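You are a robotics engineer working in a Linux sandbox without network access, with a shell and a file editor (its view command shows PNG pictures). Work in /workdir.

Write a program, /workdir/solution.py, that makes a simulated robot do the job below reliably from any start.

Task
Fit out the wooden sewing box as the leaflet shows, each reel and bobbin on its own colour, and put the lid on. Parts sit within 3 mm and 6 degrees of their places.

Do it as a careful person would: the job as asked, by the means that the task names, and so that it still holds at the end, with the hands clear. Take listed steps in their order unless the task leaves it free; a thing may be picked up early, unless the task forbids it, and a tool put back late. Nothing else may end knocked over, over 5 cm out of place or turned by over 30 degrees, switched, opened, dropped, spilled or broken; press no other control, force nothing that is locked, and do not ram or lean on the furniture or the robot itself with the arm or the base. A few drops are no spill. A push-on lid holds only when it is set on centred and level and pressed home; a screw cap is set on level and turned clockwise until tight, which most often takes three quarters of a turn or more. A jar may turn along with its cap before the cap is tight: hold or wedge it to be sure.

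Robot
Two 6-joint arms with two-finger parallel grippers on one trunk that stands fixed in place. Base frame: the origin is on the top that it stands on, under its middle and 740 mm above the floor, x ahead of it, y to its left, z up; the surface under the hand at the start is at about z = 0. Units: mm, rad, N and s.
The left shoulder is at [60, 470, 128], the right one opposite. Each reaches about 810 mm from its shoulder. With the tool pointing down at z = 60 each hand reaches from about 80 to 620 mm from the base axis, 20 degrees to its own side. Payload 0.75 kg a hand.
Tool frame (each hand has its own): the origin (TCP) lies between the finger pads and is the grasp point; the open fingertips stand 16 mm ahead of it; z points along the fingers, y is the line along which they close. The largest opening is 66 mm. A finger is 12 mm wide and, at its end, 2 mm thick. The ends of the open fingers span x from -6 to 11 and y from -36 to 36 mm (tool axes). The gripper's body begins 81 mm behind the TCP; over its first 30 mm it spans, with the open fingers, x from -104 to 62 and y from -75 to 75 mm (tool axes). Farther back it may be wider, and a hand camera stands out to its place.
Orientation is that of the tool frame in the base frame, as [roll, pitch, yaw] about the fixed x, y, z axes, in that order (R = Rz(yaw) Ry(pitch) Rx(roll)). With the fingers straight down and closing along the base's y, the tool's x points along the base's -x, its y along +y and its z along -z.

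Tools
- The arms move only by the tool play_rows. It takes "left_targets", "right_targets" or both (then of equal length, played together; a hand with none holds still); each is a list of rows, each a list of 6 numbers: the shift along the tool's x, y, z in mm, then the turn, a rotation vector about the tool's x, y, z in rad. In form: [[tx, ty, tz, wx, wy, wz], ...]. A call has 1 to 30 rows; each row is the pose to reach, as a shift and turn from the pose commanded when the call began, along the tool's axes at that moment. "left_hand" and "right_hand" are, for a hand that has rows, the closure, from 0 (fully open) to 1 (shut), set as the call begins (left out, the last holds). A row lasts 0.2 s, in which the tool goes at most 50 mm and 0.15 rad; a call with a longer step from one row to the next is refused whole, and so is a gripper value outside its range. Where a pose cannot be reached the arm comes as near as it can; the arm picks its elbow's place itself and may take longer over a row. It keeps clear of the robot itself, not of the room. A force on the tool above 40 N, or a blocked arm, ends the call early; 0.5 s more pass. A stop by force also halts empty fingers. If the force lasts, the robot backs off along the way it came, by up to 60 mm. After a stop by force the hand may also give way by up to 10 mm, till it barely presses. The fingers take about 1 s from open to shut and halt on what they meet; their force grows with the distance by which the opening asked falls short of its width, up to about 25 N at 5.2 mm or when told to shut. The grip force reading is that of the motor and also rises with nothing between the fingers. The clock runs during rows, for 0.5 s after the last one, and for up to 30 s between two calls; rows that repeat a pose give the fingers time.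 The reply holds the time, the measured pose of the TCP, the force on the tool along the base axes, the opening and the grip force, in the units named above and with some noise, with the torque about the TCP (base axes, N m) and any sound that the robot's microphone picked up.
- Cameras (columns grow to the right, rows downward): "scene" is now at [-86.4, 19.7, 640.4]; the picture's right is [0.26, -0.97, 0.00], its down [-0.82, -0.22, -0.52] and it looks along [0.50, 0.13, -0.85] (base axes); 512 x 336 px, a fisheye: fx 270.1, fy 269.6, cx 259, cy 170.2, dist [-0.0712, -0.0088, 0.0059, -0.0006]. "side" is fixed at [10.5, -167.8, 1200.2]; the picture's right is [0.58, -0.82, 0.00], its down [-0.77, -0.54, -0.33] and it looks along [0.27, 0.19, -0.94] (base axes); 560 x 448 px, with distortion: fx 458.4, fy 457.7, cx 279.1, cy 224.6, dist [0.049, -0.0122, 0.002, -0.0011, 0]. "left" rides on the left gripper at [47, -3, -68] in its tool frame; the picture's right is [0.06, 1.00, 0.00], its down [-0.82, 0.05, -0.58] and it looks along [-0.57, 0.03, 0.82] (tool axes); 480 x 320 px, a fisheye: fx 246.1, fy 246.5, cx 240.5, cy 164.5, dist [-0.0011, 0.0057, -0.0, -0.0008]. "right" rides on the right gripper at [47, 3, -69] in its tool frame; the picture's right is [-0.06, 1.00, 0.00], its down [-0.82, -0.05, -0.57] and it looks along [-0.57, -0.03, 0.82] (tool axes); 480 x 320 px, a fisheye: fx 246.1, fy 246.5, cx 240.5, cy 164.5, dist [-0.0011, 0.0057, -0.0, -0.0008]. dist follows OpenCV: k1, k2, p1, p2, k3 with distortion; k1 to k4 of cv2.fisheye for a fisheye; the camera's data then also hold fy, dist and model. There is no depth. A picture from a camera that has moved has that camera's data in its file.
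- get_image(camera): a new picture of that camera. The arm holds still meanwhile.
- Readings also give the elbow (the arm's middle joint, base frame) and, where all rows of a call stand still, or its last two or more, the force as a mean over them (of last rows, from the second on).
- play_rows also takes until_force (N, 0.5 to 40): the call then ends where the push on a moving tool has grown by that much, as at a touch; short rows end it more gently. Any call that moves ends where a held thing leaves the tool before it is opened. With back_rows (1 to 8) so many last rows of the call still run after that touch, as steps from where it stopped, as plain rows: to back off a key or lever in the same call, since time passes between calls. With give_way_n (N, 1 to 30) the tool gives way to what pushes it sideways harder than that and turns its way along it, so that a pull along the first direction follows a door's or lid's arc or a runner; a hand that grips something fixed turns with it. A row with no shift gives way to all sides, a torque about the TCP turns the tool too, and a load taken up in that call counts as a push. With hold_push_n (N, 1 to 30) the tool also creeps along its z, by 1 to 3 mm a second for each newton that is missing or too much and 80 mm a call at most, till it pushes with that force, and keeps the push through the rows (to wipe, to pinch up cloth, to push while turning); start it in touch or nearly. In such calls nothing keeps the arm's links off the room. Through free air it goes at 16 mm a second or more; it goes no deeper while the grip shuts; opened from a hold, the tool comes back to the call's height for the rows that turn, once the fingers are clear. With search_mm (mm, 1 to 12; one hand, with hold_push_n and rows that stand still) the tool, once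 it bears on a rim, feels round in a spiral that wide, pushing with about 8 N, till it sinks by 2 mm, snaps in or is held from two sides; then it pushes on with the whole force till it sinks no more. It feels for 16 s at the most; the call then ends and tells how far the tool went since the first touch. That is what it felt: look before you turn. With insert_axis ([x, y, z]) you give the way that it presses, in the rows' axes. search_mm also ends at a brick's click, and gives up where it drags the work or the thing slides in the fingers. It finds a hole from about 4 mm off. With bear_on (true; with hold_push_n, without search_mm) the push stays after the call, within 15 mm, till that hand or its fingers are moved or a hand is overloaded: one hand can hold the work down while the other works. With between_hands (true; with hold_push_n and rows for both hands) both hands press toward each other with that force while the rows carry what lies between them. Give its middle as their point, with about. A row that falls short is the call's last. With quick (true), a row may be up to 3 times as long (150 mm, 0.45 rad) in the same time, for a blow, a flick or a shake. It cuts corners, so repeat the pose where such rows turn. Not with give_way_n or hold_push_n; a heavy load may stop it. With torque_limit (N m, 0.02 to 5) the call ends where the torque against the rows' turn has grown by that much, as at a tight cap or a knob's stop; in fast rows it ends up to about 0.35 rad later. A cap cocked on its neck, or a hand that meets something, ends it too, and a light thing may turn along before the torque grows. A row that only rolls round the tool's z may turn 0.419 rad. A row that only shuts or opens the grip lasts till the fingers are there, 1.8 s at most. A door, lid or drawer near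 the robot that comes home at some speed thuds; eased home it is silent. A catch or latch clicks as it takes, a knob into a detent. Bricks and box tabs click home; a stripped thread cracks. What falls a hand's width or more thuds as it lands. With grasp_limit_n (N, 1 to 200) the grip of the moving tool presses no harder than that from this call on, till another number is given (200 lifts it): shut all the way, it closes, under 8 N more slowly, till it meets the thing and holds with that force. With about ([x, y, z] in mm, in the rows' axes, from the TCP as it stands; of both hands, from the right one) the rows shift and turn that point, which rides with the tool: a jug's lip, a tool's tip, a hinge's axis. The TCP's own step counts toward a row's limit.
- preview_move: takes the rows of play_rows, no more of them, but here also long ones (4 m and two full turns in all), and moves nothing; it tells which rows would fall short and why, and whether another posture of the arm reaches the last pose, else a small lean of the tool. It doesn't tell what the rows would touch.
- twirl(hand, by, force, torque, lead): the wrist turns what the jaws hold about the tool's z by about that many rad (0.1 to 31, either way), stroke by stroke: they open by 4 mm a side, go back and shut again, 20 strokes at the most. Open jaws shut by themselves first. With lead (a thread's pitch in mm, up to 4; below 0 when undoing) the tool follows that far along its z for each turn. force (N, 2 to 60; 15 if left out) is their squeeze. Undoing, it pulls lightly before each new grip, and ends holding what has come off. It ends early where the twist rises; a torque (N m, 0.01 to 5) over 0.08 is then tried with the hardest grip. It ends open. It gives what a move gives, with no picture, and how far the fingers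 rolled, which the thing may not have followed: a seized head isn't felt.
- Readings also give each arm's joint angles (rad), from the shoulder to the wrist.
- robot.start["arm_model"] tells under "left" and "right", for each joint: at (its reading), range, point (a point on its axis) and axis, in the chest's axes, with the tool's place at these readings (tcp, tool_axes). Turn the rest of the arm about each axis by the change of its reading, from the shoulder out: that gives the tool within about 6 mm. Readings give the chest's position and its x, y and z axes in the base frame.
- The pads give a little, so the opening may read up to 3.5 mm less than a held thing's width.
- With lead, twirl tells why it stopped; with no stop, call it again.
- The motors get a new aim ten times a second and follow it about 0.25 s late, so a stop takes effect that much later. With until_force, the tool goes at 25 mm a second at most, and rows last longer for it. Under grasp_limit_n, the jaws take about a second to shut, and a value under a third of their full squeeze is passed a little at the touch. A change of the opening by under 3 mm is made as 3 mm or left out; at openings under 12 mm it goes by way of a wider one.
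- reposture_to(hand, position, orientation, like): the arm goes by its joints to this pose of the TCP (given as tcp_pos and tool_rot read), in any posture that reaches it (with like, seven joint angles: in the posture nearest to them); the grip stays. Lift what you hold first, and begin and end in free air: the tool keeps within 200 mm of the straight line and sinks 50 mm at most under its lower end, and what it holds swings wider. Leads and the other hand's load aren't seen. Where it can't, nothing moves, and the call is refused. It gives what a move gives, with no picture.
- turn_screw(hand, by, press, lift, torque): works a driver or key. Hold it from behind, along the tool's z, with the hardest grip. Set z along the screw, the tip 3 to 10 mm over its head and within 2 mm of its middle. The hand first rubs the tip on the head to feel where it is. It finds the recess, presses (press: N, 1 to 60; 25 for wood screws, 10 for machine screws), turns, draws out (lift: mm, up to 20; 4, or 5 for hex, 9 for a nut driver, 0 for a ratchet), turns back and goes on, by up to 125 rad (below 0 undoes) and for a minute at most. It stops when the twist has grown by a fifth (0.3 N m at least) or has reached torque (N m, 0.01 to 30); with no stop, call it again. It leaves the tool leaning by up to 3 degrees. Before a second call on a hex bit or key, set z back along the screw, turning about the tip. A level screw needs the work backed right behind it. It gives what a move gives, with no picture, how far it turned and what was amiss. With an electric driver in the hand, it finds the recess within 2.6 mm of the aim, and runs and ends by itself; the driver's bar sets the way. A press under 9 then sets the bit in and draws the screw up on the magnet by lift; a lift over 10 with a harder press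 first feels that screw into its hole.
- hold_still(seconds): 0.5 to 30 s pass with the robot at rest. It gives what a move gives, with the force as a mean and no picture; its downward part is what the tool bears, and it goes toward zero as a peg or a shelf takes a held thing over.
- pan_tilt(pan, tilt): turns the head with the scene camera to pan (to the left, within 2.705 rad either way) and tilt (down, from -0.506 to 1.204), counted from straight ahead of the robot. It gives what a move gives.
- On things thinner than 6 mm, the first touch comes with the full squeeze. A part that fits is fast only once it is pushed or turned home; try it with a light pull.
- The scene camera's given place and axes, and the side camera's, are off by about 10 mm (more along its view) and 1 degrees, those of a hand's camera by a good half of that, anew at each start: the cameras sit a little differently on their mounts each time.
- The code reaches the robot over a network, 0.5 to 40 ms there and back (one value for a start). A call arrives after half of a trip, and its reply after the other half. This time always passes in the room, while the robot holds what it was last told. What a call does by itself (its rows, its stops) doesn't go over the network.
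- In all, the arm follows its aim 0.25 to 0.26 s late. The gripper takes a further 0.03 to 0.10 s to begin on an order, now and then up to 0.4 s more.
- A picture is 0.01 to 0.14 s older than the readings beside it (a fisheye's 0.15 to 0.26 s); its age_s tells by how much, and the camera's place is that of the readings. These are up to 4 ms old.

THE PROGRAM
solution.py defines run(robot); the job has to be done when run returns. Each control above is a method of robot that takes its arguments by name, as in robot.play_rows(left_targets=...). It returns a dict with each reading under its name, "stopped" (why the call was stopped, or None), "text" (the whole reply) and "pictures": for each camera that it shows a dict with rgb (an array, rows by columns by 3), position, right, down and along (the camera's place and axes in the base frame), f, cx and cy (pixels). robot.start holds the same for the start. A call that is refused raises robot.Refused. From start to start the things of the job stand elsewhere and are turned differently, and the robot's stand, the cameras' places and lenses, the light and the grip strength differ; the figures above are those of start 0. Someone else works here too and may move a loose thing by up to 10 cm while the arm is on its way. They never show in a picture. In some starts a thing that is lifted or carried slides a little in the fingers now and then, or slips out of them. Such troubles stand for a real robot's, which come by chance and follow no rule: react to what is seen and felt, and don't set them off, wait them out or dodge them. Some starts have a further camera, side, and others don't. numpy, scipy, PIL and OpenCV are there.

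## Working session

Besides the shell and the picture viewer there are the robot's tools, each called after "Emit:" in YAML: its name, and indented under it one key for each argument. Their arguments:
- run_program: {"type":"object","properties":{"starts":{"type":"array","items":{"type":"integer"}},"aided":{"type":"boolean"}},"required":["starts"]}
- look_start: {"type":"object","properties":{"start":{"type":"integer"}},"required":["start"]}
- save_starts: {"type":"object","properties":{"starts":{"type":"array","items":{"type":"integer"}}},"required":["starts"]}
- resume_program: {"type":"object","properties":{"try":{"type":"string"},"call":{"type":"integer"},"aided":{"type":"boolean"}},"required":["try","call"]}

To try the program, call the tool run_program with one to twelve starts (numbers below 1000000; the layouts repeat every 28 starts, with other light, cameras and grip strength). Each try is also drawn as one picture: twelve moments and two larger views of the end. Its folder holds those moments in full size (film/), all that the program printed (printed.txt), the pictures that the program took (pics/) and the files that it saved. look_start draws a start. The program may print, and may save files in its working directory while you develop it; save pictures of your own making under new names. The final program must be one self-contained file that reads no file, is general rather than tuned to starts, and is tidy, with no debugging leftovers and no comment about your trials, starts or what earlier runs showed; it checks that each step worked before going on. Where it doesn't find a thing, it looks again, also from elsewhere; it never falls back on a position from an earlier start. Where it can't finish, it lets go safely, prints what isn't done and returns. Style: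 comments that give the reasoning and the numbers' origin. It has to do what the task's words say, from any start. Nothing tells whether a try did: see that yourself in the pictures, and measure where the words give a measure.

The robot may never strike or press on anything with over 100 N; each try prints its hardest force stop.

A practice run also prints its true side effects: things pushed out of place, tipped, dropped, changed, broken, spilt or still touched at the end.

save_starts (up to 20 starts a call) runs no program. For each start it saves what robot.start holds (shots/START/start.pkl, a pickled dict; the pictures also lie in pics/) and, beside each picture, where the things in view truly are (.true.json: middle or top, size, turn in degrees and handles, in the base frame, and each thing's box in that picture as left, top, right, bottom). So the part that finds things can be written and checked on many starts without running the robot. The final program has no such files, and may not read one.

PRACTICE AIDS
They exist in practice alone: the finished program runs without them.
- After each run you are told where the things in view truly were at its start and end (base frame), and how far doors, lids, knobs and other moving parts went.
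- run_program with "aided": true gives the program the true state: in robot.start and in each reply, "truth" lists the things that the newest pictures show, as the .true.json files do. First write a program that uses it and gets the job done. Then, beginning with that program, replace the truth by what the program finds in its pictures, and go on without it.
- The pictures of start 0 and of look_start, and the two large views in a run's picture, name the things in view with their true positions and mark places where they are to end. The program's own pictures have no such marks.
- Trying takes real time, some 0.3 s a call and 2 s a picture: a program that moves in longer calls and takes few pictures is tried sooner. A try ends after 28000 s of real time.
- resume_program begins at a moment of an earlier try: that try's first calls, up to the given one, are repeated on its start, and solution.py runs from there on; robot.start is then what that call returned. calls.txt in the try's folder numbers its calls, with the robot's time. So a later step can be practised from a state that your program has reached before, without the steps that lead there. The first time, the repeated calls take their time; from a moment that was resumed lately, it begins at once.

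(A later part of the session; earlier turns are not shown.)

View /workdir/tmp/a.png

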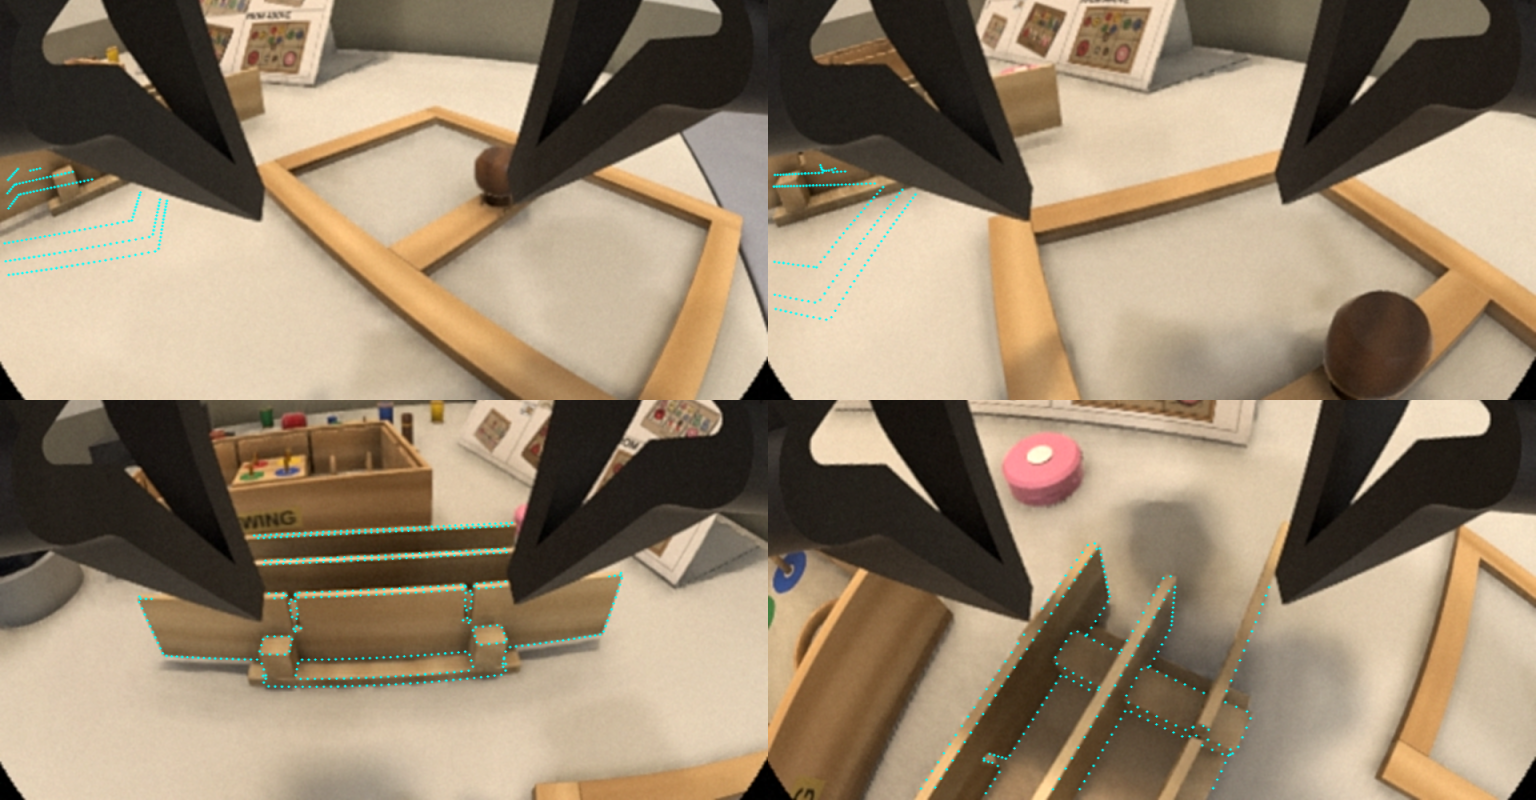

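```bash
cd /workdir; ls; wc -l src/*.py; cat src/a_geom.py src/b_shape.py
```

```text
common.py
dev.py
exp1.py
exp2.py
explib.py
explib2.py
pics
py
runs
shots
solution.py
src
start0
tmp
  140 src/a_geom.py
  150 src/b_shape.py
  130 src/c_fit.py
   60 src/d_chain.py
   41 src/e_things.py
  200 src/f_arm.py
   32 src/g_box.py
  753 total
import copy

import cv2
import numpy as np
from scipy.optimize import least_squares
from scipy.spatial.transform import Rotation

# ----------------------------------------------------------------------------------------------
# Poses (4 x 4 matrices, mm and rad) and cameras
# ----------------------------------------------------------------------------------------------
UP = np.array([0.0, 0.0, 1.0])
DEG = np.pi / 180
norm = np.linalg.norm


def unit(v):
    return v / np.maximum(norm(v, axis=-1, keepdims=True), 1e-12)


def wrap(angle, period=2 * np.pi):
    return (angle + period / 2) % period - period / 2


def rot(w):
    return cv2.Rodrigues(np.array(w, float))[0]


def rotvec(R):
    return Rotation.from_matrix(R[:3, :3]).as_rotvec()


def pose(p=(0, 0, 0), R=None):
    T = np.eye(4)
    T[:3, 3] = p
    if R is not None:
        T[:3, :3] = R
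    return T


def flat_pose(x, y, z=0.0, yaw=0.0):
    return pose((x, y, z), rot((0, 0, yaw)))


def inv(T):
    return pose(-T[:3, :3].T @ T[:3, 3], T[:3, :3].T)


def apply(T, P):
    return np.asarray(P, float) @ T[:3, :3].T + T[:3, 3]


def step(T, d):
    """T shifted by d[:3] and turned by d[3:] about its own origin, along the outer axes."""
    return pose(T[:3, 3] + d[:3], rot(d[3:]) @ T[:3, :3])


def gap(A, B):
    """The d for which step(B, d) is A."""
    return np.r_[A[:3, 3] - B[:3, 3], rotvec(A[:3, :3] @ B[:3, :3].T)]


def shifted(T, v):
    return pose(T[:3, 3] + v, T[:3, :3])


def raised(T, dz):
    return shifted(T, UP * dz)


def heading(T):
    return np.arctan2(T[1, 0], T[0, 0])


def lean(T):
    return np.arccos(np.clip(T[2, 2], -1, 1))


def skew(v):
    return np.array([[0, -v[2], v[1]], [v[2], 0, -v[0]], [-v[1], v[0], 0]])


class View:
    """One picture of a fisheye camera, with the best knowledge T of where the camera was."""

    def __init__(self, picture):
        self.rgb = np.asarray(picture["rgb"])
        self.h, self.w = self.rgb.shape[:2]
        self.focal = np.array([picture["f"], picture["fy"]], float)
        self.f = self.focal[0]
        self.centre = np.array([picture["cx"], picture["cy"]], float)
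        self.dist = np.array(picture["dist"], float)
        u, _, vt = np.linalg.svd(np.stack([picture[k] for k in ("right", "down", "along")], 1))
        self.T = pose(picture["position"], u @ vt)
        self.smooth = cv2.GaussianBlur(self.rgb.astype(np.float32), (0, 0), 0.6)
        # The lens's image circle ends about 1.1 rad off the axis.
        rows, cols = np.mgrid[:self.h, :self.w]
        self.free = np.hypot(cols - self.centre[0], rows - self.centre[1]) < 1.07 * self.bend(1.07) * self.f

    def bend(self, angle):
        a2, k = angle * angle, self.dist
        return 1 + a2 * (k[0] + a2 * (k[1] + a2 * (k[2] + a2 * k[3])))

    def pixels(self, Q):
        """Pixels of points given in the camera's own axes."""
        r = np.maximum(np.hypot(Q[..., 0], Q[..., 1]), 1e-9)
        angle = np.minimum(np.arctan2(r, Q[..., 2]), 1.5)
        return Q[..., :2] * (angle * self.bend(angle) / r)[..., None] * self.focal + self.centre

    def project(self, P):
        return self.pixels(apply(inv(self.T), P))

    def rays(self, uv):
        """Unit rays of pixels, in the camera's own axes."""
        xy = (np.asarray(uv, float) - self.centre) / self.focal
        r = np.maximum(norm(xy, axis=-1), 1e-9)
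        angle = r
        for _ in range(6):
            angle = r / self.bend(angle)
        return np.concatenate([xy * (np.sin(angle) / r)[..., None], np.cos(angle)[..., None]], -1)

    def on_level(self, uv, z):
        """Where the rays of pixels meet the level z."""
        d = self.rays(uv) @ self.T[:3, :3].T
        return self.T[:3, 3] + d * ((z - self.T[2, 3]) / np.minimum(d[..., 2:], -1e-3))

    def sees(self, uv, margin=2):
        """Which pixels lie in the picture and are not hidden by the robot."""
        col, row = np.round(uv[..., 0]).astype(int), np.round(uv[..., 1]).astype(int)
        inside = (col >= margin) & (col < self.w - margin) & (row >= margin) & (row < self.h - margin)
        return inside & self.free[np.clip(row, 0, self.h - 1), np.clip(col, 0, self.w - 1)]

    def sample(self, uv, image=None):
        """Values of the picture at pixels (an array of at most 32000 x 32000 x 2)."""
        image = self.smooth if image is None else image
        uv = uv.astype(np.float32)
        if uv.ndim == 2:
            return self.sample(uv[None], image)[0]
        return cv2.remap(image, uv[..., 0], uv[..., 1], cv2.INTER_LINEAR, borderMode=cv2.BORDER_REPLICATE)


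# ----------------------------------------------------------------------------------------------
# Shapes: things made of blocks and turned parts, which can be ray-cast and have edges
# ----------------------------------------------------------------------------------------------
# Colours of upward faces as the cameras show them where the table top reads TABLE. Only their
# ratios are used, so that brightness and colour cast drop out.
TABLE = (190, 180, 155)
WOOD = (190, 140, 80)
FELT = (135, 120, 90)
DIM = (60, 38, 15)
PAPER = (200, 185, 155)
BRASS = (170, 120, 30)


class Shape:
    def __init__(self):
        self.blocks, self.segments, self.lines, self.rims = [], [], [], []
        self.fixed = None

    def block(self, x, y, z, colour, shade=0.6, edges=True):
        """A block over the ranges x, y, z; its sides are darker than its top by shade."""
        self.blocks.append([x[0], y[0], z[0], x[1], y[1], z[1], *colour, shade])
        if edges:
            for a in (0, 1):
                for b in (0, 1):
                    self.line((x[0], y[a], z[b]), (x[1], y[a], z[b]))
                    self.line((x[a], y[0], z[b]), (x[a], y[1], z[b]))
                    self.line((x[a], y[b], z[0]), (x[a], y[b], z[1]))
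        return self

    def line(self, a, b):
        self.lines.append([*a, *b])

    def turned(self, x, y, profile, colour, shade=0.6, rims=True):
        """The surface that the (radius, z) points sweep about an upright axis through x, y."""
        for a, b in zip(profile, profile[1:]):
            self.segments.append([x, y, *a, *b, *colour, shade])
        for r, z in profile if rims else ():
            if r > 0 and [x, y, r, z] not in self.rims:
                self.rims.append([x, y, r, z])
        return self

    def cast(self, eye, d):
        """Distance, colour and normal where rays from eye along d first meet the shape."""
        n = len(d)
        best, look, normal = np.full(n, np.inf), np.zeros((n, 4)), np.zeros((n, 3))
        every = np.arange(n)
        d = np.where(np.abs(d) < 1e-9, 1e-9, d)
        if self.blocks:
            B = np.array(self.blocks, float)
            enter, leave = [], []
            for k in range(3):
                a, b = (B[:, k] - eye[k]) / d[:, k:k + 1], (B[:, k + 3] - eye[k]) / d[:, k:k + 1]
                enter.append(np.minimum(a, b))
                leave.append(np.maximum(a, b))
            t = np.maximum(np.maximum(enter[0], enter[1]), enter[2])
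            t = np.where((t <= np.minimum(np.minimum(leave[0], leave[1]), leave[2])) & (t > 0), t, np.inf)
            i = t.argmin(1)
            axis = np.stack([e[every, i] for e in enter], 1).argmax(1)
            best, look = t[every, i], B[i, 6:]
            normal[every, axis] = -np.sign(d[every, axis])
        for x, y, segments, middle, reach in self.lathes():
            o = eye - (x, y, 0)
            to_middle = UP * middle - o
            near = np.flatnonzero(to_middle @ to_middle - (d @ to_middle) ** 2 < reach ** 2)
            if not len(near):
                continue
            e = d[near]
            dd, od, oo = (e[:, :2] ** 2).sum(1)[:, None], (e[:, :2] @ o[:2])[:, None], o[:2] @ o[:2]
            r0, z0, r1, z1 = segments[:, 2:6].T
            level = np.abs(z1 - z0) < 1e-6
            slope = (r1 - r0) / np.where(level, 1, z1 - z0)
            r_eye, dz = r0 + slope * (o[2] - z0), e[:, 2:]
            a, b, c = dd - (slope * dz) ** 2, od - r_eye * slope * dz, oo - r_eye ** 2
            root = np.sqrt(np.maximum(b * b - a * c, 0))
            t = np.full(a.shape, np.inf)
            for sign in (-1, 1):
                s = (-b + sign * root) / np.where(np.abs(a) < 1e-12, 1e-12, a)
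                z = o[2] + s * dz
                t = np.where((root > 0) & (s > 0) & (s < t) & ((z - z0) * (z - z1) <= 0) & ~level, s, t)
            s = (z0 - o[2]) / dz
            rr = oo + 2 * s * od + s * s * dd
            t = np.where(level & (s > 0) & ((rr - r0 ** 2) * (rr - r1 ** 2) <= 0), s, t)
            i = t.argmin(1)
            t = t[np.arange(len(near)), i]
            hit = t < best[near]
            i, t, e, near = i[hit], t[hit], e[hit], near[hit]
            out = unit((o + e * t[:, None])[:, :2])
            m = unit(np.c_[out * (z1 - z0)[i, None], (r0 - r1)[i]])
            best[near], look[near] = t, segments[i, 6:]
            normal[near] = -m * np.sign((m * e).sum(1))[:, None]
        return best, look, normal

    def lathes(self):
        """The turned segments by axis, with a ball round each group to skip rays that miss it."""
        if not hasattr(self, "groups"):
            S, self.groups = np.array(self.segments, float).reshape(-1, 10), []
            for x, y in np.unique(S[:, :2], axis=0):
                G = S[(S[:, 0] == x) & (S[:, 1] == y)]
                z = G[:, [3, 5]]
                reach = np.hypot(G[:, [2, 4]].max(), np.ptp(z) / 2) + 0.1
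                self.groups.append((x, y, G, (z.min() + z.max()) / 2, reach))
        return self.groups

    def edges(self, eye, spacing):
        """Points and tangents of all sharp edges, and of the outlines of turned parts from eye."""
        if self.fixed is None:
            self.fixed = {}
        if spacing not in self.fixed:
            P, D = [np.zeros((0, 3))], [np.zeros((0, 3))]
            for line in np.array(self.lines, float):
                a, b = line[:3], line[3:]
                n = int(norm(b - a) / (1.5 * spacing))
                P.append(a + np.outer((np.arange(n) + 0.5) / max(n, 1), b - a))
                D.append(np.tile(unit(b - a), (n, 1)))
            for x, y, r, z in self.rims:
                n = max(8, int(2 * np.pi * r / spacing))
                c, s = np.cos(np.arange(n) * 2 * np.pi / n), np.sin(np.arange(n) * 2 * np.pi / n)
                P.append(np.c_[x + r * c, y + r * s, np.full(n, z)])
                D.append(np.c_[-s, c, np.zeros(n)])
            self.fixed[spacing] = np.vstack(P), np.vstack(D)
        P, D = [[a] for a in self.fixed[spacing]]
        for x, y, r0, z0, r1, z1, *_ in self.segments:
            if z1 == z0:
                continue
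            away, toward = np.hypot(eye[0] - x, eye[1] - y), np.arctan2(eye[1] - y, eye[0] - x)
            cos = (r0 + (r1 - r0) / (z1 - z0) * (eye[2] - z0)) / max(away, 1e-6)
            if abs(cos) >= 1:
                continue
            n = max(1, int(np.hypot(r1 - r0, z1 - z0) / spacing))
            for angle in (toward + np.arccos(cos), toward - np.arccos(cos)):
                c, s = np.cos(angle), np.sin(angle)
                a, b = np.array([x + r0 * c, y + r0 * s, z0]), np.array([x + r1 * c, y + r1 * s, z1])
                P.append(a + np.outer((np.arange(n) + 0.5) / n, b - a))
                D.append(np.tile(unit(b - a), (n, 1)))
        return np.vstack(P), np.vstack(D)


def cast(scene, eye, d):
    """Distance, shaded colour and index (-1: the table) of what rays meet in [(shape, pose), ...]."""
    best = np.where(d[:, 2] < -1e-3, -eye[2] / np.minimum(d[:, 2], -1e-3), 1e4)
    colour, which = np.tile(np.array(TABLE, float), (len(d), 1)), np.full(len(d), -1)
    for i, (shape, T) in enumerate(scene):
        t, look, normal = shape.cast(apply(inv(T), eye), d @ T[:3, :3])
        hit = t < best
        facing_up = np.clip(normal[hit] @ T[2, :3], 0, 1)[:, None]
        colour[hit] = look[hit, :3] * (look[hit, 3:] + (1 - look[hit, 3:]) * facing_up)
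        best[hit], which[hit] = t[hit], i
    return best, colour, which
```

```bash
cd /workdir; cat src/c_fit.py src/d_chain.py src/e_things.py
```

```text
# ----------------------------------------------------------------------------------------------
# Fitting a shape's edges to a picture
# ----------------------------------------------------------------------------------------------
# Brightness and two colour differences of log RGB. Shadows change only the first, so it counts less.
OPPONENT = np.array([[0.2, 0.2, 0.2], [0.9, -0.9, 0.0], [0.45, 0.45, -0.9]]).T


def tone(rgb):
    return np.log(np.asarray(rgb, np.float32) + 12) @ OPPONENT


class Edges:
    """Points P with tangents D on a thing's edges, and the change of tone expected across each."""

    def __init__(self, view, P, D, change):
        self.view, self.P, self.D, self.change = view, P, D, change

    def __len__(self):
        return len(self.P)

    def where(self, T):
        uv = self.view.project(apply(T, self.P))
        along = unit(self.view.project(apply(T, self.P + 0.1 * self.D)) - uv)
        return uv, along, along[:, ::-1] * (1, -1)

    def profiles(self, T, reach):
        """Every half pixel across each edge: how fast the picture changes, and how well that suits."""
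        uv, along, across = self.where(T)
        s = np.arange(-reach - 1.0, reach + 1.1, 0.5)
        line = uv[:, None] + across[:, None] * s[None, :, None]
        rgb = sum(self.view.sample(line + k * along[:, None]) for k in (-1.0, 0.0, 1.0)) / 3
        slope = rgb[:, 2:] - rgb[:, :-2]
        change = (slope / (rgb[:, 1:-1] + 12)) @ OPPONENT
        likeness = (unit(change) * unit(self.change)[:, None]).sum(2)
        # The edge lies where the plain values change fastest; the logarithm's peak is off to the dark side.
        strength = norm((slope / (rgb.mean(1, keepdims=True) + 12)) @ OPPONENT, axis=2)
        clear = np.minimum(1, norm(change, axis=2) / (0.1 * norm(self.change, axis=1))[:, None])
        return s[1:-1], strength, np.clip((likeness - 0.3) / 0.5, 0, 1) * clear * self.view.sees(line[:, 1:-1])

    def measure(self, T, reach):
        """For each edge the normal of the plane through the camera in which it is seen, and a weight."""
        s, strength, good = self.profiles(T, reach)
        inner = strength[:, 1:-1]
        peak = (inner >= strength[:, :-2]) & (inner > strength[:, 2:])
        score = peak * good[:, 1:-1] * np.sqrt(inner) * np.exp(-0.5 * (s[1:-1] / reach) ** 2)
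        k, i, found = score.argmax(1) + 1, np.arange(len(self)), score.max(1) > 0
        a, b, c = strength[i, k - 1], strength[i, k], strength[i, k + 1]
        offset = s[k] + 0.25 * (a - c) / np.minimum(a - 2 * b + c, -1e-9) * found
        uv, along, across = self.where(T)
        uv = uv + across * offset[:, None]
        plane = unit(np.cross(self.view.rays(uv), self.view.rays(uv + along)))
        return plane @ self.view.T[:3, :3].T, found * good[i, k] ** 2

    def misfit(self, T, plane):
        """The edges' distances from their planes in pixels, and how a step of T changes them."""
        P = apply(T, self.P)
        ray = P - self.view.T[:3, 3]
        plane = plane * (self.view.f / norm(ray, axis=1))[:, None]
        return (plane * ray).sum(1), np.c_[plane, np.cross(P - T[:3, 3], plane)]

    def slid(self, T, reach, turns=(0.0,)):
        """T after the slide and turn across the picture, within reach pixels, that suits the edges best."""
        uv, _, across = self.where(T)
        s, strength, good = self.profiles(T, 1.5 * reach)
        good = cv2.GaussianBlur((good * np.minimum(strength / 0.1, 1)).astype(np.float32), (0, 1), 2.5, sigmaY=0.01)
        grid = np.arange(-reach, reach + 0.1, 1.5)
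        slides, best = np.stack(np.meshgrid(grid, grid), -1).reshape(-1, 2), (-1, None)
        for turn in turns:
            swing = turn * (uv - uv.mean(0))[:, ::-1] * (1, -1)
            k = np.round((slides @ across.T + (swing * across).sum(1) - s[0]) * 2).astype(int)
            score = good[np.arange(len(uv)), np.clip(k, 0, len(s) - 1)].mean(1)
            best = max(best, (score.max(), swing + slides[score.argmax()]), key=lambda b: b[0])
        R = Rotation.align_vectors(self.view.rays(uv + best[1]), self.view.rays(uv))[0].as_matrix()
        return self.view.T @ pose(R=R) @ inv(self.view.T) @ T


def visible_edges(view, shape, T, others=(), spacing=2.5):
    """The edges of a shape at T that the view should show clearly, with the others in the way."""
    eye, to_camera = view.T[:3, 3], inv(view.T) @ T
    P, D = shape.edges(apply(inv(T), eye), spacing)
    Q = apply(to_camera, P)
    uv = view.pixels(Q)
    along = view.pixels(apply(to_camera, P + 0.1 * D)) - uv
    # An edge seen nearly end on (under 0.2 of its full size) has no clear direction.
    keep = view.sees(uv, 3) & (norm(along, axis=1) > 0.02 * view.f / norm(Q, axis=1))
    P, D, Q, uv, across = P[keep], D[keep], Q[keep], uv[keep], unit(along[keep])[:, ::-1] * (1, -1)
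    scene = [(shape, T), *others]
    keep = cast(scene, eye, unit(Q) @ view.T[:3, :3].T)[0] > norm(Q, axis=1) - 0.7
    P, D, uv, across = P[keep], D[keep], uv[keep], across[keep]
    sides = np.vstack([uv + k * across for k in (-1.6, -0.4, 0.4, 1.6)])
    _, colour, which = cast(scene, eye, view.rays(sides) @ view.T[:3, :3].T)
    colour, own = tone(colour).reshape(4, -1, 3), (which.reshape(4, -1)[1:3] == 0).any(0)
    change = colour[2] - colour[1]
    # Another edge within 1.6 px would pull this one aside; a change under 0.1 is lost in the grain.
    crowding = norm(colour[0] - colour[1], axis=1) + norm(colour[3] - colour[2], axis=1)
    keep = own & (norm(change, axis=1) > 0.1) & (crowding < 0.6 * norm(change, axis=1))
    keep &= view.sees(uv + 3 * across) & view.sees(uv - 3 * across)
    return Edges(view, P[keep], D[keep], change[keep])


class Fit:
    """The pose T at which a thing's edges suit the pictures best.

    edges_at(T) lists the Edges in each picture, prior is the information (6 x 6) that the first
    guess carries, and each reach is one round that seeks the edges within so many pixels.
    The result holds the pictures' own information, the number of edges and the share that was met."""

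    def __init__(self, edges_at, guess, prior, reaches=(6, 3, 2), begin=None):
        self.T, self.info, self.count, self.share = guess if begin is None else begin, np.zeros((6, 6)), 0, 0.0
        for reach in reaches:
            seen = [(e, *e.measure(self.T, reach)) for e in edges_at(self.T) if len(e)]
            if not seen:
                self.info, self.count, self.share = np.zeros((6, 6)), 0, 0.0
                return
            good = np.concatenate([w for _, _, w in seen])
            for _ in range(5):
                r, J = (np.concatenate(a) for a in zip(*(e.misfit(self.T, plane) for e, plane, _ in seen)))
                # Cauchy weights. Neighbours share their errors, so each edge counts as good to 1 px only.
                w = good / (1 + (4 * r / reach) ** 2)
                self.info = J.T * w @ J
                pull = J.T @ (w * r) + prior @ gap(self.T, guess)
                self.T = step(self.T, -np.linalg.solve(self.info + prior, pull))
            self.count, self.share = len(r), np.mean((good > 0.3) & (np.abs(r) < 1))


def information(shift, turn):
    """The information of a pose known to so many mm and rad (one number each, or one for each axis)."""
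    return np.diag(1 / np.r_[np.ones(3) * shift, np.ones(3) * turn] ** 2)


# ----------------------------------------------------------------------------------------------
# The arms' geometry (from robot.start["arm_model"] and the task's figures)
# ----------------------------------------------------------------------------------------------
SHOULDER = {"left": np.array([60.0, 470.0, 128.0]), "right": np.array([60.0, -470.0, 128.0])}
ELBOW_OUT, UPPER_ARM, FOREARM, HAND = 59.5, 300.0, 300.0, 199.8
# Of the seven readings the third is idle, and the left arm counts its turns about z the other way.
JOINTS = [0, 1, 3, 4, 5, 6]
SENSE = {"left": np.array([-1, 1, 1, -1, 1, -1]), "right": np.ones(6)}
# The joints' ranges, less a margin for the lead that the aim needs. Past 1.34 rad toward the
# middle the robot holds its waist back for its own safety; the elbow and the wrist stay bent.
RANGE = {"left": np.array([[-1.32, -1.73, 0.36, -2.97, 0.2, -2.97], [1.2, 1.14, 3.0, 2.97, 2.14, 2.97]]),
         "right": np.array([[-1.2, -1.73, 0.36, -2.97, 0.2, -2.97], [1.32, 1.14, 3.0, 2.97, 2.14, 2.97]])}
CAMERA = {"left": pose((47, -3, -68.85), rot((-0.4903, -0.4616, 1.4586))),
          "right": pose((47, 2.9, -68.5), rot((-0.4689, -0.4979, 1.5734)))}


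def chain(side, q):
    """The tool's pose, and a point on each joint's axis with that axis."""
    R, p, points, axes = np.eye(3), SHOULDER[side], [], []
    links = ((0, 0, 0), (ELBOW_OUT, 0, UPPER_ARM), (0, 0, FOREARM), (0, 0, 0), (0, 0, 0), (0, 0, HAND))
    for angle, k, link in zip(q, (2, 1, 1, 2, 1, 2), links):
        points.append(p)
        axes.append(R[:, k])
        R = R @ rot(np.eye(3)[k] * angle)
        p = p + R @ link
    return pose(p, R), np.array(points), np.array(axes)


def jacobian(side, q, point):
    """How a point that rides with the tool shifts, and the tool turns, with each joint."""
    _, points, axes = chain(side, q)
    return np.c_[np.cross(axes, point - points), axes].T


def joints_for(side, T):
    """The elbow-up joint angles for one or many tool poses; NaN where the wrist is out of reach."""
    wrist = T[..., :3, 3] - HAND * T[..., :3, 2] - SHOULDER[side]
    out, high, upper = np.hypot(wrist[..., 0], wrist[..., 1]), wrist[..., 2], np.hypot(ELBOW_OUT, UPPER_ARM)
    cos = (out ** 2 + high ** 2 - upper ** 2 - FOREARM ** 2) / (2 * upper * FOREARM)
    bend, crook = np.arccos(np.where(np.abs(cos) < 1, cos, np.nan)), np.arctan2(ELBOW_OUT, UPPER_ARM)
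    waist = np.arctan2(wrist[..., 1], wrist[..., 0])
    shoulder = np.arctan2(out, high) - np.arctan2(FOREARM * np.sin(bend), upper + FOREARM * np.cos(bend)) - crook
    c, s = np.cos(waist)[..., None], np.sin(waist)[..., None]
    x, y, z = c * T[..., 0, :3] + s * T[..., 1, :3], c * T[..., 1, :3] - s * T[..., 0, :3], T[..., 2, :3]
    c, s = np.cos(shoulder + bend + crook)[..., None], np.sin(shoulder + bend + crook)[..., None]
    x, z = c * x - s * z, s * x + c * z
    return np.stack([waist, shoulder, bend + crook, np.arctan2(y[..., 2], x[..., 2]),
                     np.arccos(np.clip(z[..., 2], -1, 1)), np.arctan2(z[..., 1], -z[..., 0])], -1)


def slack(side, q):
    """How far the joints are from the nearest end of a range; below zero where they are past it."""
    return np.nan_to_num(np.minimum(q - RANGE[side][0], RANGE[side][1] - q).min(-1), nan=-1.0)


def pointing(yaw=0.0, tilt=0.0):
    """The tool's axes: the hand camera looks toward yaw, and the fingers swing that way by tilt."""
    return rot((0, 0, yaw)) @ rot((0, np.pi - tilt, 0))


# ----------------------------------------------------------------------------------------------
# The kit. Sizes in mm, as measured in hand-camera pictures; z = 0 is each thing's underside.
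# ----------------------------------------------------------------------------------------------
COLOURS = {"red": (160, 40, 35), "yellow": (195, 150, 25), "green": (45, 110, 50), "blue": (45, 65, 130)}
# Places in the box: x along it, y toward the side with the reels.
FLOOR, BLOCK_TOP, LINER_TOP, RIM = 8.0, 35.7, 60.0, 65.4
REEL_PEGS = {"yellow": (-68, 44), "green": (68, 44), "blue": (108, 44), "red": (-108, 44)}
BOBBIN_PINS = {"red": (-19, 63), "yellow": (19, 63), "green": (-19, 25), "blue": (19, 25)}
TAPE_RING, CUSHION_RING, NEEDLE_SOCKET, THIMBLE_POST = (88, -44), (-88, -44), (20, -44), (-20, -44)


def box_shape():
    s, slot = Shape(), 2.15
    s.block((-135, 135), (-91, 91), (0, FLOOR), FELT, edges=False)
    for k in (-1, 1):
        s.block((-140, 140), sorted((k * 90.7, k * 96)), (0, RIM), WOOD, 0.5)
        s.block(sorted((k * 134.7, k * 140)), (-90.7, 90.7), (0, RIM), WOOD, 0.5)
        for x in ((-134.7, -44 - slot), (-44 + slot, 44 - slot), (44 + slot, 134.7)):
            s.block(x, sorted((k * 86, k * 90.7)), (FLOOR, LINER_TOP), WOOD, 0.5)
        for y in ((-86, -slot), (slot, 86)):
            s.block(sorted((k * 130, k * 134.7)), y, (FLOOR, LINER_TOP), WOOD, 0.5)
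        # The slots for the dividers lie in shadow.
        for x in (-44, 44):
            s.block((x - slot, x + slot), sorted((k * 86.1, k * 90.7)), (FLOOR, 57), DIM, 0.5, False)
        s.block(sorted((k * 130.1, k * 134.7)), (-slot, slot), (FLOOR, 57), DIM, 0.5, False)
    s.block((-38, 38), (6, 82), (FLOOR, BLOCK_TOP), WOOD, 0.45)
    for colour, (x, y) in REEL_PEGS.items():
        s.turned(x, y, [(17, FLOOR + 0.2), (5.3, FLOOR + 0.2)], COLOURS[colour])
        s.turned(x, y, [(2.9, FLOOR), (2.9, 40), (0, 40)], WOOD)
    for colour, (x, y) in BOBBIN_PINS.items():
        s.turned(x, y, [(13.7, BLOCK_TOP + 0.2), (4.2, BLOCK_TOP + 0.2)], COLOURS[colour])
        s.turned(x, y, [(2.4, BLOCK_TOP), (2.4, 48), (0, 48)], BRASS)
    for place, inner, outer, top in ((TAPE_RING, 25.4, 29.1, 16.5), (CUSHION_RING, 25.4, 29.1, 16.5),
                                     (NEEDLE_SOCKET, 10.3, 13.4, 28)):
        s.turned(*place, [(outer, FLOOR), (outer, top), (inner, top), (inner, FLOOR)], WOOD, 0.45)
    return s.turned(*THIMBLE_POST, [(12, FLOOR), (12, 27.5), (5, 27.5), (5, 45), (0, 45)], WOOD, 0.5)


BOX = box_shape()
```

```bash
cd /workdir; cat src/f_arm.py src/g_box.py
```

```text
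# ----------------------------------------------------------------------------------------------
# Calibration: where the hands truly are
# ----------------------------------------------------------------------------------------------
class Rig:
    """A Kalman filter over what the readings don't tell, fed by pictures of the fingers and the box.

    For each arm: six joint offsets, the error of the camera's mount, a shift of the base; then the
    box's x, y and heading. The first spreads are those that the task gives for these errors."""
    FIRST = {"left": 0, "right": 15}

    def __init__(self):
        arm = [0.015] * 3 + [0.035] * 3 + [4.0] * 3 + [0.008] * 3 + [1.5] * 3
        self.x, self.P = np.zeros(33), np.diag(np.square(arm + arm + [1.0, 1.0, 1.0]))

    def share_of(self, side, x=None):
        return (self.x if x is None else x)[self.FIRST[side]:][:15]

    def tool(self, side, q, x=None):
        x = self.share_of(side, x)
        return shifted(chain(side, q + x[:6])[0], x[12:])

    def joints(self, side, T):
        """The readings at which the tool is truly at T (one pose or many)."""
        x, T = self.share_of(side), T.copy()
        T[..., :3, 3] -= x[12:]
        return joints_for(side, T) - x[:6]

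    def mount(self, side, x=None):
        x = self.share_of(side, x)
        return CAMERA[side] @ pose(x[6:9], rot(x[9:12]))

    def camera(self, side, q, x=None):
        return self.tool(side, q, x) @ self.mount(side, x)

    def box(self, x=None):
        x = self.x if x is None else x
        return flat_pose(x[30], x[31], 0, x[32])

    def put_box(self, T, spread):
        self.x[30:], self.P[30:], self.P[:, 30:] = (*T[:2, 3], heading(T)), 0, 0
        self.loosen_box(spread)

    def loosen_box(self, spread):
        """The box may have slid by this many mm, at its middle or at its ends."""
        self.P[30:, 30:] += np.diag(np.square([spread, spread, spread / 140]))

    def slope(self, misfit, x):
        base = misfit(x)
        return base, np.stack([(misfit(x + d) - base) / 1e-5 for d in np.eye(33) * 1e-5], 1)

    def surprise(self, misfit, noise):
        r, J = self.slope(misfit, self.x)
        return r @ np.linalg.solve(J @ self.P @ J.T + noise, r)

    def learn(self, misfit, noise):
        """Take in that misfit(x) is zero within the covariance noise."""
        x = self.x
        for _ in range(2):
            r, J = self.slope(misfit, x)
            gain = self.P @ J.T @ np.linalg.inv(J @ self.P @ J.T + noise)
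            x = self.x - gain @ (r + J @ (self.x - x))
        keep = np.eye(33) - gain @ J
        self.x, self.P = x, keep @ self.P @ keep.T + gain @ noise @ gain.T


# ----------------------------------------------------------------------------------------------
# One arm
# ----------------------------------------------------------------------------------------------
FULL_OPENING = 66.0
# A finger's corners in the tool's axes, y counted outward from its pad: the blade, then the knuckle.
BLADE = np.array([(8.5, 0, 16.5), (-1.7, 0, 16.5), (8.5, 2, 16.5), (-1.7, 2, 16.5),
                  (-26, 6.8, -50), (19, 5.5, -36), (19, 25.5, -36), (-24, 28, -45)])
KNUCKLE = np.array([(x, y, z) for x, z in ((17, -31), (23, -38), (25, -48), (19, -70), (-26, -70), (-26, -50))
                    for y in (6, 28)])


class Trouble(Exception):
    """A step did not go as planned."""


class Arm:
    def __init__(self, robot, rig, side):
        self.robot, self.rig, self.side = robot, rig, side
        self.tweak, self.closure = np.eye(4), 0.0
        self.read(robot.start)
        self.aim = self.q.copy()
        self.way = np.zeros(6)

    def read(self, reply):
        side = self.side
        self.q = np.array(reply[side + "_joint angles"])[JOINTS] * SENSE[side]
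        self.width, self.force = reply[side + "_grip_width"], np.array(reply[side + "_force"])

    @property
    def tool(self):
        return self.tweak @ self.rig.tool(self.side, self.q)

    def joints(self, T):
        return self.rig.joints(self.side, inv(self.tweak) @ T)

    def lag(self, q, way):
        """How far the joints stay off their aim after moving forward (way 1) or back (way -1)."""
        # In mrad, from the readings. The shoulder's sag and friction grow as the elbow swings out.
        out = ELBOW_OUT * np.cos(q[1]) + UPPER_ARM * np.sin(q[1])
        middle = np.array([0.5, 14 + 0.05 * out, 6.5, 0, 0.5, 0.5])
        half = np.array([2.4, 15.5 + 0.019 * out, 7.3, 2.6, 4.2, 2.6])
        return (middle - half * way) / 1000

    def sync(self):
        """Give the arm an aim outright: rows count from the last aim, which a stop leaves unknown."""
        self.aim = self.q - self.lag(self.q, 0)
        T = chain(self.side, self.aim)[0]
        self.read(self.robot.reposture_to(
            hand=self.side, position=T[:3, 3].tolist(),
            orientation=Rotation.from_matrix(T[:3, :3]).as_euler("xyz").tolist(),
            like=np.insert(self.aim * SENSE[self.side], 2, 0).tolist()))

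    def play(self, aims, **options):
        """Aim the joints at each of these angles in turn, a row each."""
        for i in range(0, len(aims), 30):
            part, back = aims[i:i + 30], inv(chain(self.side, self.aim)[0])
            rows = [gap(back @ chain(self.side, q)[0], np.eye(4)).tolist() for q in part]
            reply = self.robot.play_rows(**{self.side + "_targets": rows}, **options)
            self.read(reply)
            self.aim = part[-1]
            if reply["stopped"] or "out of reach" in reply["text"]:
                self.sync()
                raise Trouble(reply["stopped"] or "the arm was held back")

    def follow(self, path, speed, rest=0):
        """Go through closely spaced joint angles, at most speed mm a row, leading each joint by its lag."""
        path = np.array(path)
        poses = [chain(self.side, q)[0] for q in path]
        steps = np.array([gap(b, a) for a, b in zip(poses, poses[1:])])
        cost = np.r_[0, np.cumsum(np.maximum(norm(steps[:, :3], axis=1) / speed, norm(steps[:, 3:], axis=1) / 0.12))]
        at = np.linspace(0, cost[-1], int(cost[-1]) + 2)
        path = np.stack([np.interp(at, cost, path[:, j]) for j in range(6)], 1)
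        aims = [self.aim]
        for before, q in zip(path, path[1:]):
            moves = np.abs(q - before) > 1e-4
            self.way = np.where(moves, np.sign(q - before), self.way)
            aim = q - self.lag(q, self.way)
            d = gap(chain(self.side, aim)[0], chain(self.side, aims[-1])[0])
            n = int(max(norm(d[:3]) / 46, norm(d[3:]) / 0.14)) + 1
            aims += list(np.linspace(aims[-1], aim, n + 1)[1:])
        self.play(aims[1:] + aims[-1:] * rest)

    def line(self, T, speed=40, rest=0):
        here = self.tool
        d = gap(T, here)
        n = int(max(norm(d[:3]) / 10, norm(d[3:]) / 0.05)) + 2
        path = self.joints(np.array([step(here, d * k) for k in np.linspace(0, 1, n)]))
        self.follow(path, speed, rest)

    def swing(self, T, rest=0):
        self.follow(np.linspace(self.q, self.joints(T), 25), 42, rest)

    def grip(self, width, **options):
        self.closure = float(np.clip(1 - width / FULL_OPENING, 0, 1))
        self.play([self.aim], **{self.side + "_hand": self.closure}, **options)

    def fingers(self, points):
        """Points given for one finger, on both, in the tool's axes."""
        return [(points + (0, self.width / 2, 0)) * (1, k, 1) for k in (-1, 1)]

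    def look(self):
        """A picture from the hand's camera, with the fingers masked out."""
        view = View(self.robot.get_image(camera=self.side)["pictures"][self.side])
        view.q = joints_for(self.side, view.T @ inv(CAMERA[self.side]))
        view.side, view.T = self.side, self.tweak @ self.rig.camera(self.side, view.q)
        hidden = np.zeros((view.h, view.w), np.uint8)
        for corners in self.fingers(BLADE) + self.fingers(KNUCKLE):
            P = (corners[:, None, None] + np.linspace(0, 1, 5)[:, None] * (corners - corners[:, None])[:, :, None])
            uv = view.pixels(apply(inv(self.rig.mount(self.side)), P.reshape(-1, 3)))
            cv2.fillConvexPoly(hidden, cv2.convexHull(np.round(uv).astype(np.int32)), 1)
        view.lens, view.free = view.free, view.free & (cv2.dilate(hidden, np.ones((3, 3))) == 0)
        return view

    def learn_mount(self, view):
        """Find the camera's place on the hand from the two long edges of each finger's outline."""
        P, D, change = [], [], []
        for a, b, inward in (((-1.9, 0.05, 16), (-12.85, 3.1, -14), -1), ((8.4, 2.1, 16), (14.3, 15.5, -14), 1)):
            ends = self.fingers(np.array([a, b], float))
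            for k, (a, b) in zip((-1, 1), ends):
                P.append(a + np.outer(np.linspace(0.05, 0.9, 25), b - a))
                D.append(np.tile(unit(b - a), (25, 1)))
                change.append(np.tile(k * inward * (tone(TABLE) - tone((30, 28, 26))), (25, 1)))
        own = copy.copy(view)
        own.T, own.free = self.rig.mount(self.side), view.lens
        edges = Edges(own, np.vstack(P), np.vstack(D), np.vstack(change))
        begins = [edges.slid(pose(own.T[:3, 2] * depth), 27) for depth in (-8, 0, 8)]
        fit = max((Fit(lambda T: [edges], np.eye(4), information(5, 0.008), (10, 6, 4, 2), T) for T in begins),
                  key=lambda f: f.share)
        if fit.share > 0.8:
            seen = inv(own.T) @ fit.T
            self.rig.learn(lambda x: gap(self.rig.mount(self.side, x) @ seen, np.eye(4)),
                           np.linalg.inv(fit.info + information(50, 0.1)) + np.linalg.inv(information(0.3, 0.001)))
        return fit


def see_box(rig, arm, view, others=(), slide=0):
    """Fit the box to a hand camera's picture and calibrate by it. Returns the fit, or None if it isn't there."""
    view.T, guess = rig.camera(arm.side, view.q), rig.box()
    seen = inv(view.T) @ guess

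    def misfit(x):
        return gap(rig.camera(arm.side, view.q, x) @ seen, rig.box(x))

    # What the calibration can't explain: 0.3 mm and 1 mrad at the camera.
    lever = np.eye(6)
    lever[:3, 3:] = -skew(guess[:3, 3] - view.T[:3, 3])
    play = lever @ np.linalg.inv(information(0.3, 0.001)) @ lever.T
    J = rig.slope(misfit, rig.x)[1]
    prior = np.linalg.inv(J @ rig.P @ J.T + play + np.linalg.inv(information((3, 3, 0.1), (1e-4, 1e-4, 0.02))))
    begin = guess
    if slide:
        edges = visible_edges(view, BOX, guess, others, 5)
        begin = edges.slid(guess, slide, np.linspace(-0.075, 0.075, 11)) if len(edges) > 50 else guess
    fit = Fit(lambda T: [visible_edges(view, BOX, T, others)], guess, prior, (10, 6, 3, 2) if slide else (4, 2), begin)
    if fit.count < 150 or fit.share < 0.55:
        return None
    seen, noise = inv(view.T) @ fit.T, np.linalg.inv(fit.info + information(50, 0.2)) + play
    rig.loosen_box(0.1)
    fit.surprise = rig.surprise(misfit, noise)
    if fit.surprise > 25:
        rig.loosen_box(10)
    rig.learn(misfit, noise)
    view.T = rig.box() @ inv(seen)
    arm.tweak = view.T @ inv(rig.camera(arm.side, view.q))
    return fit
```

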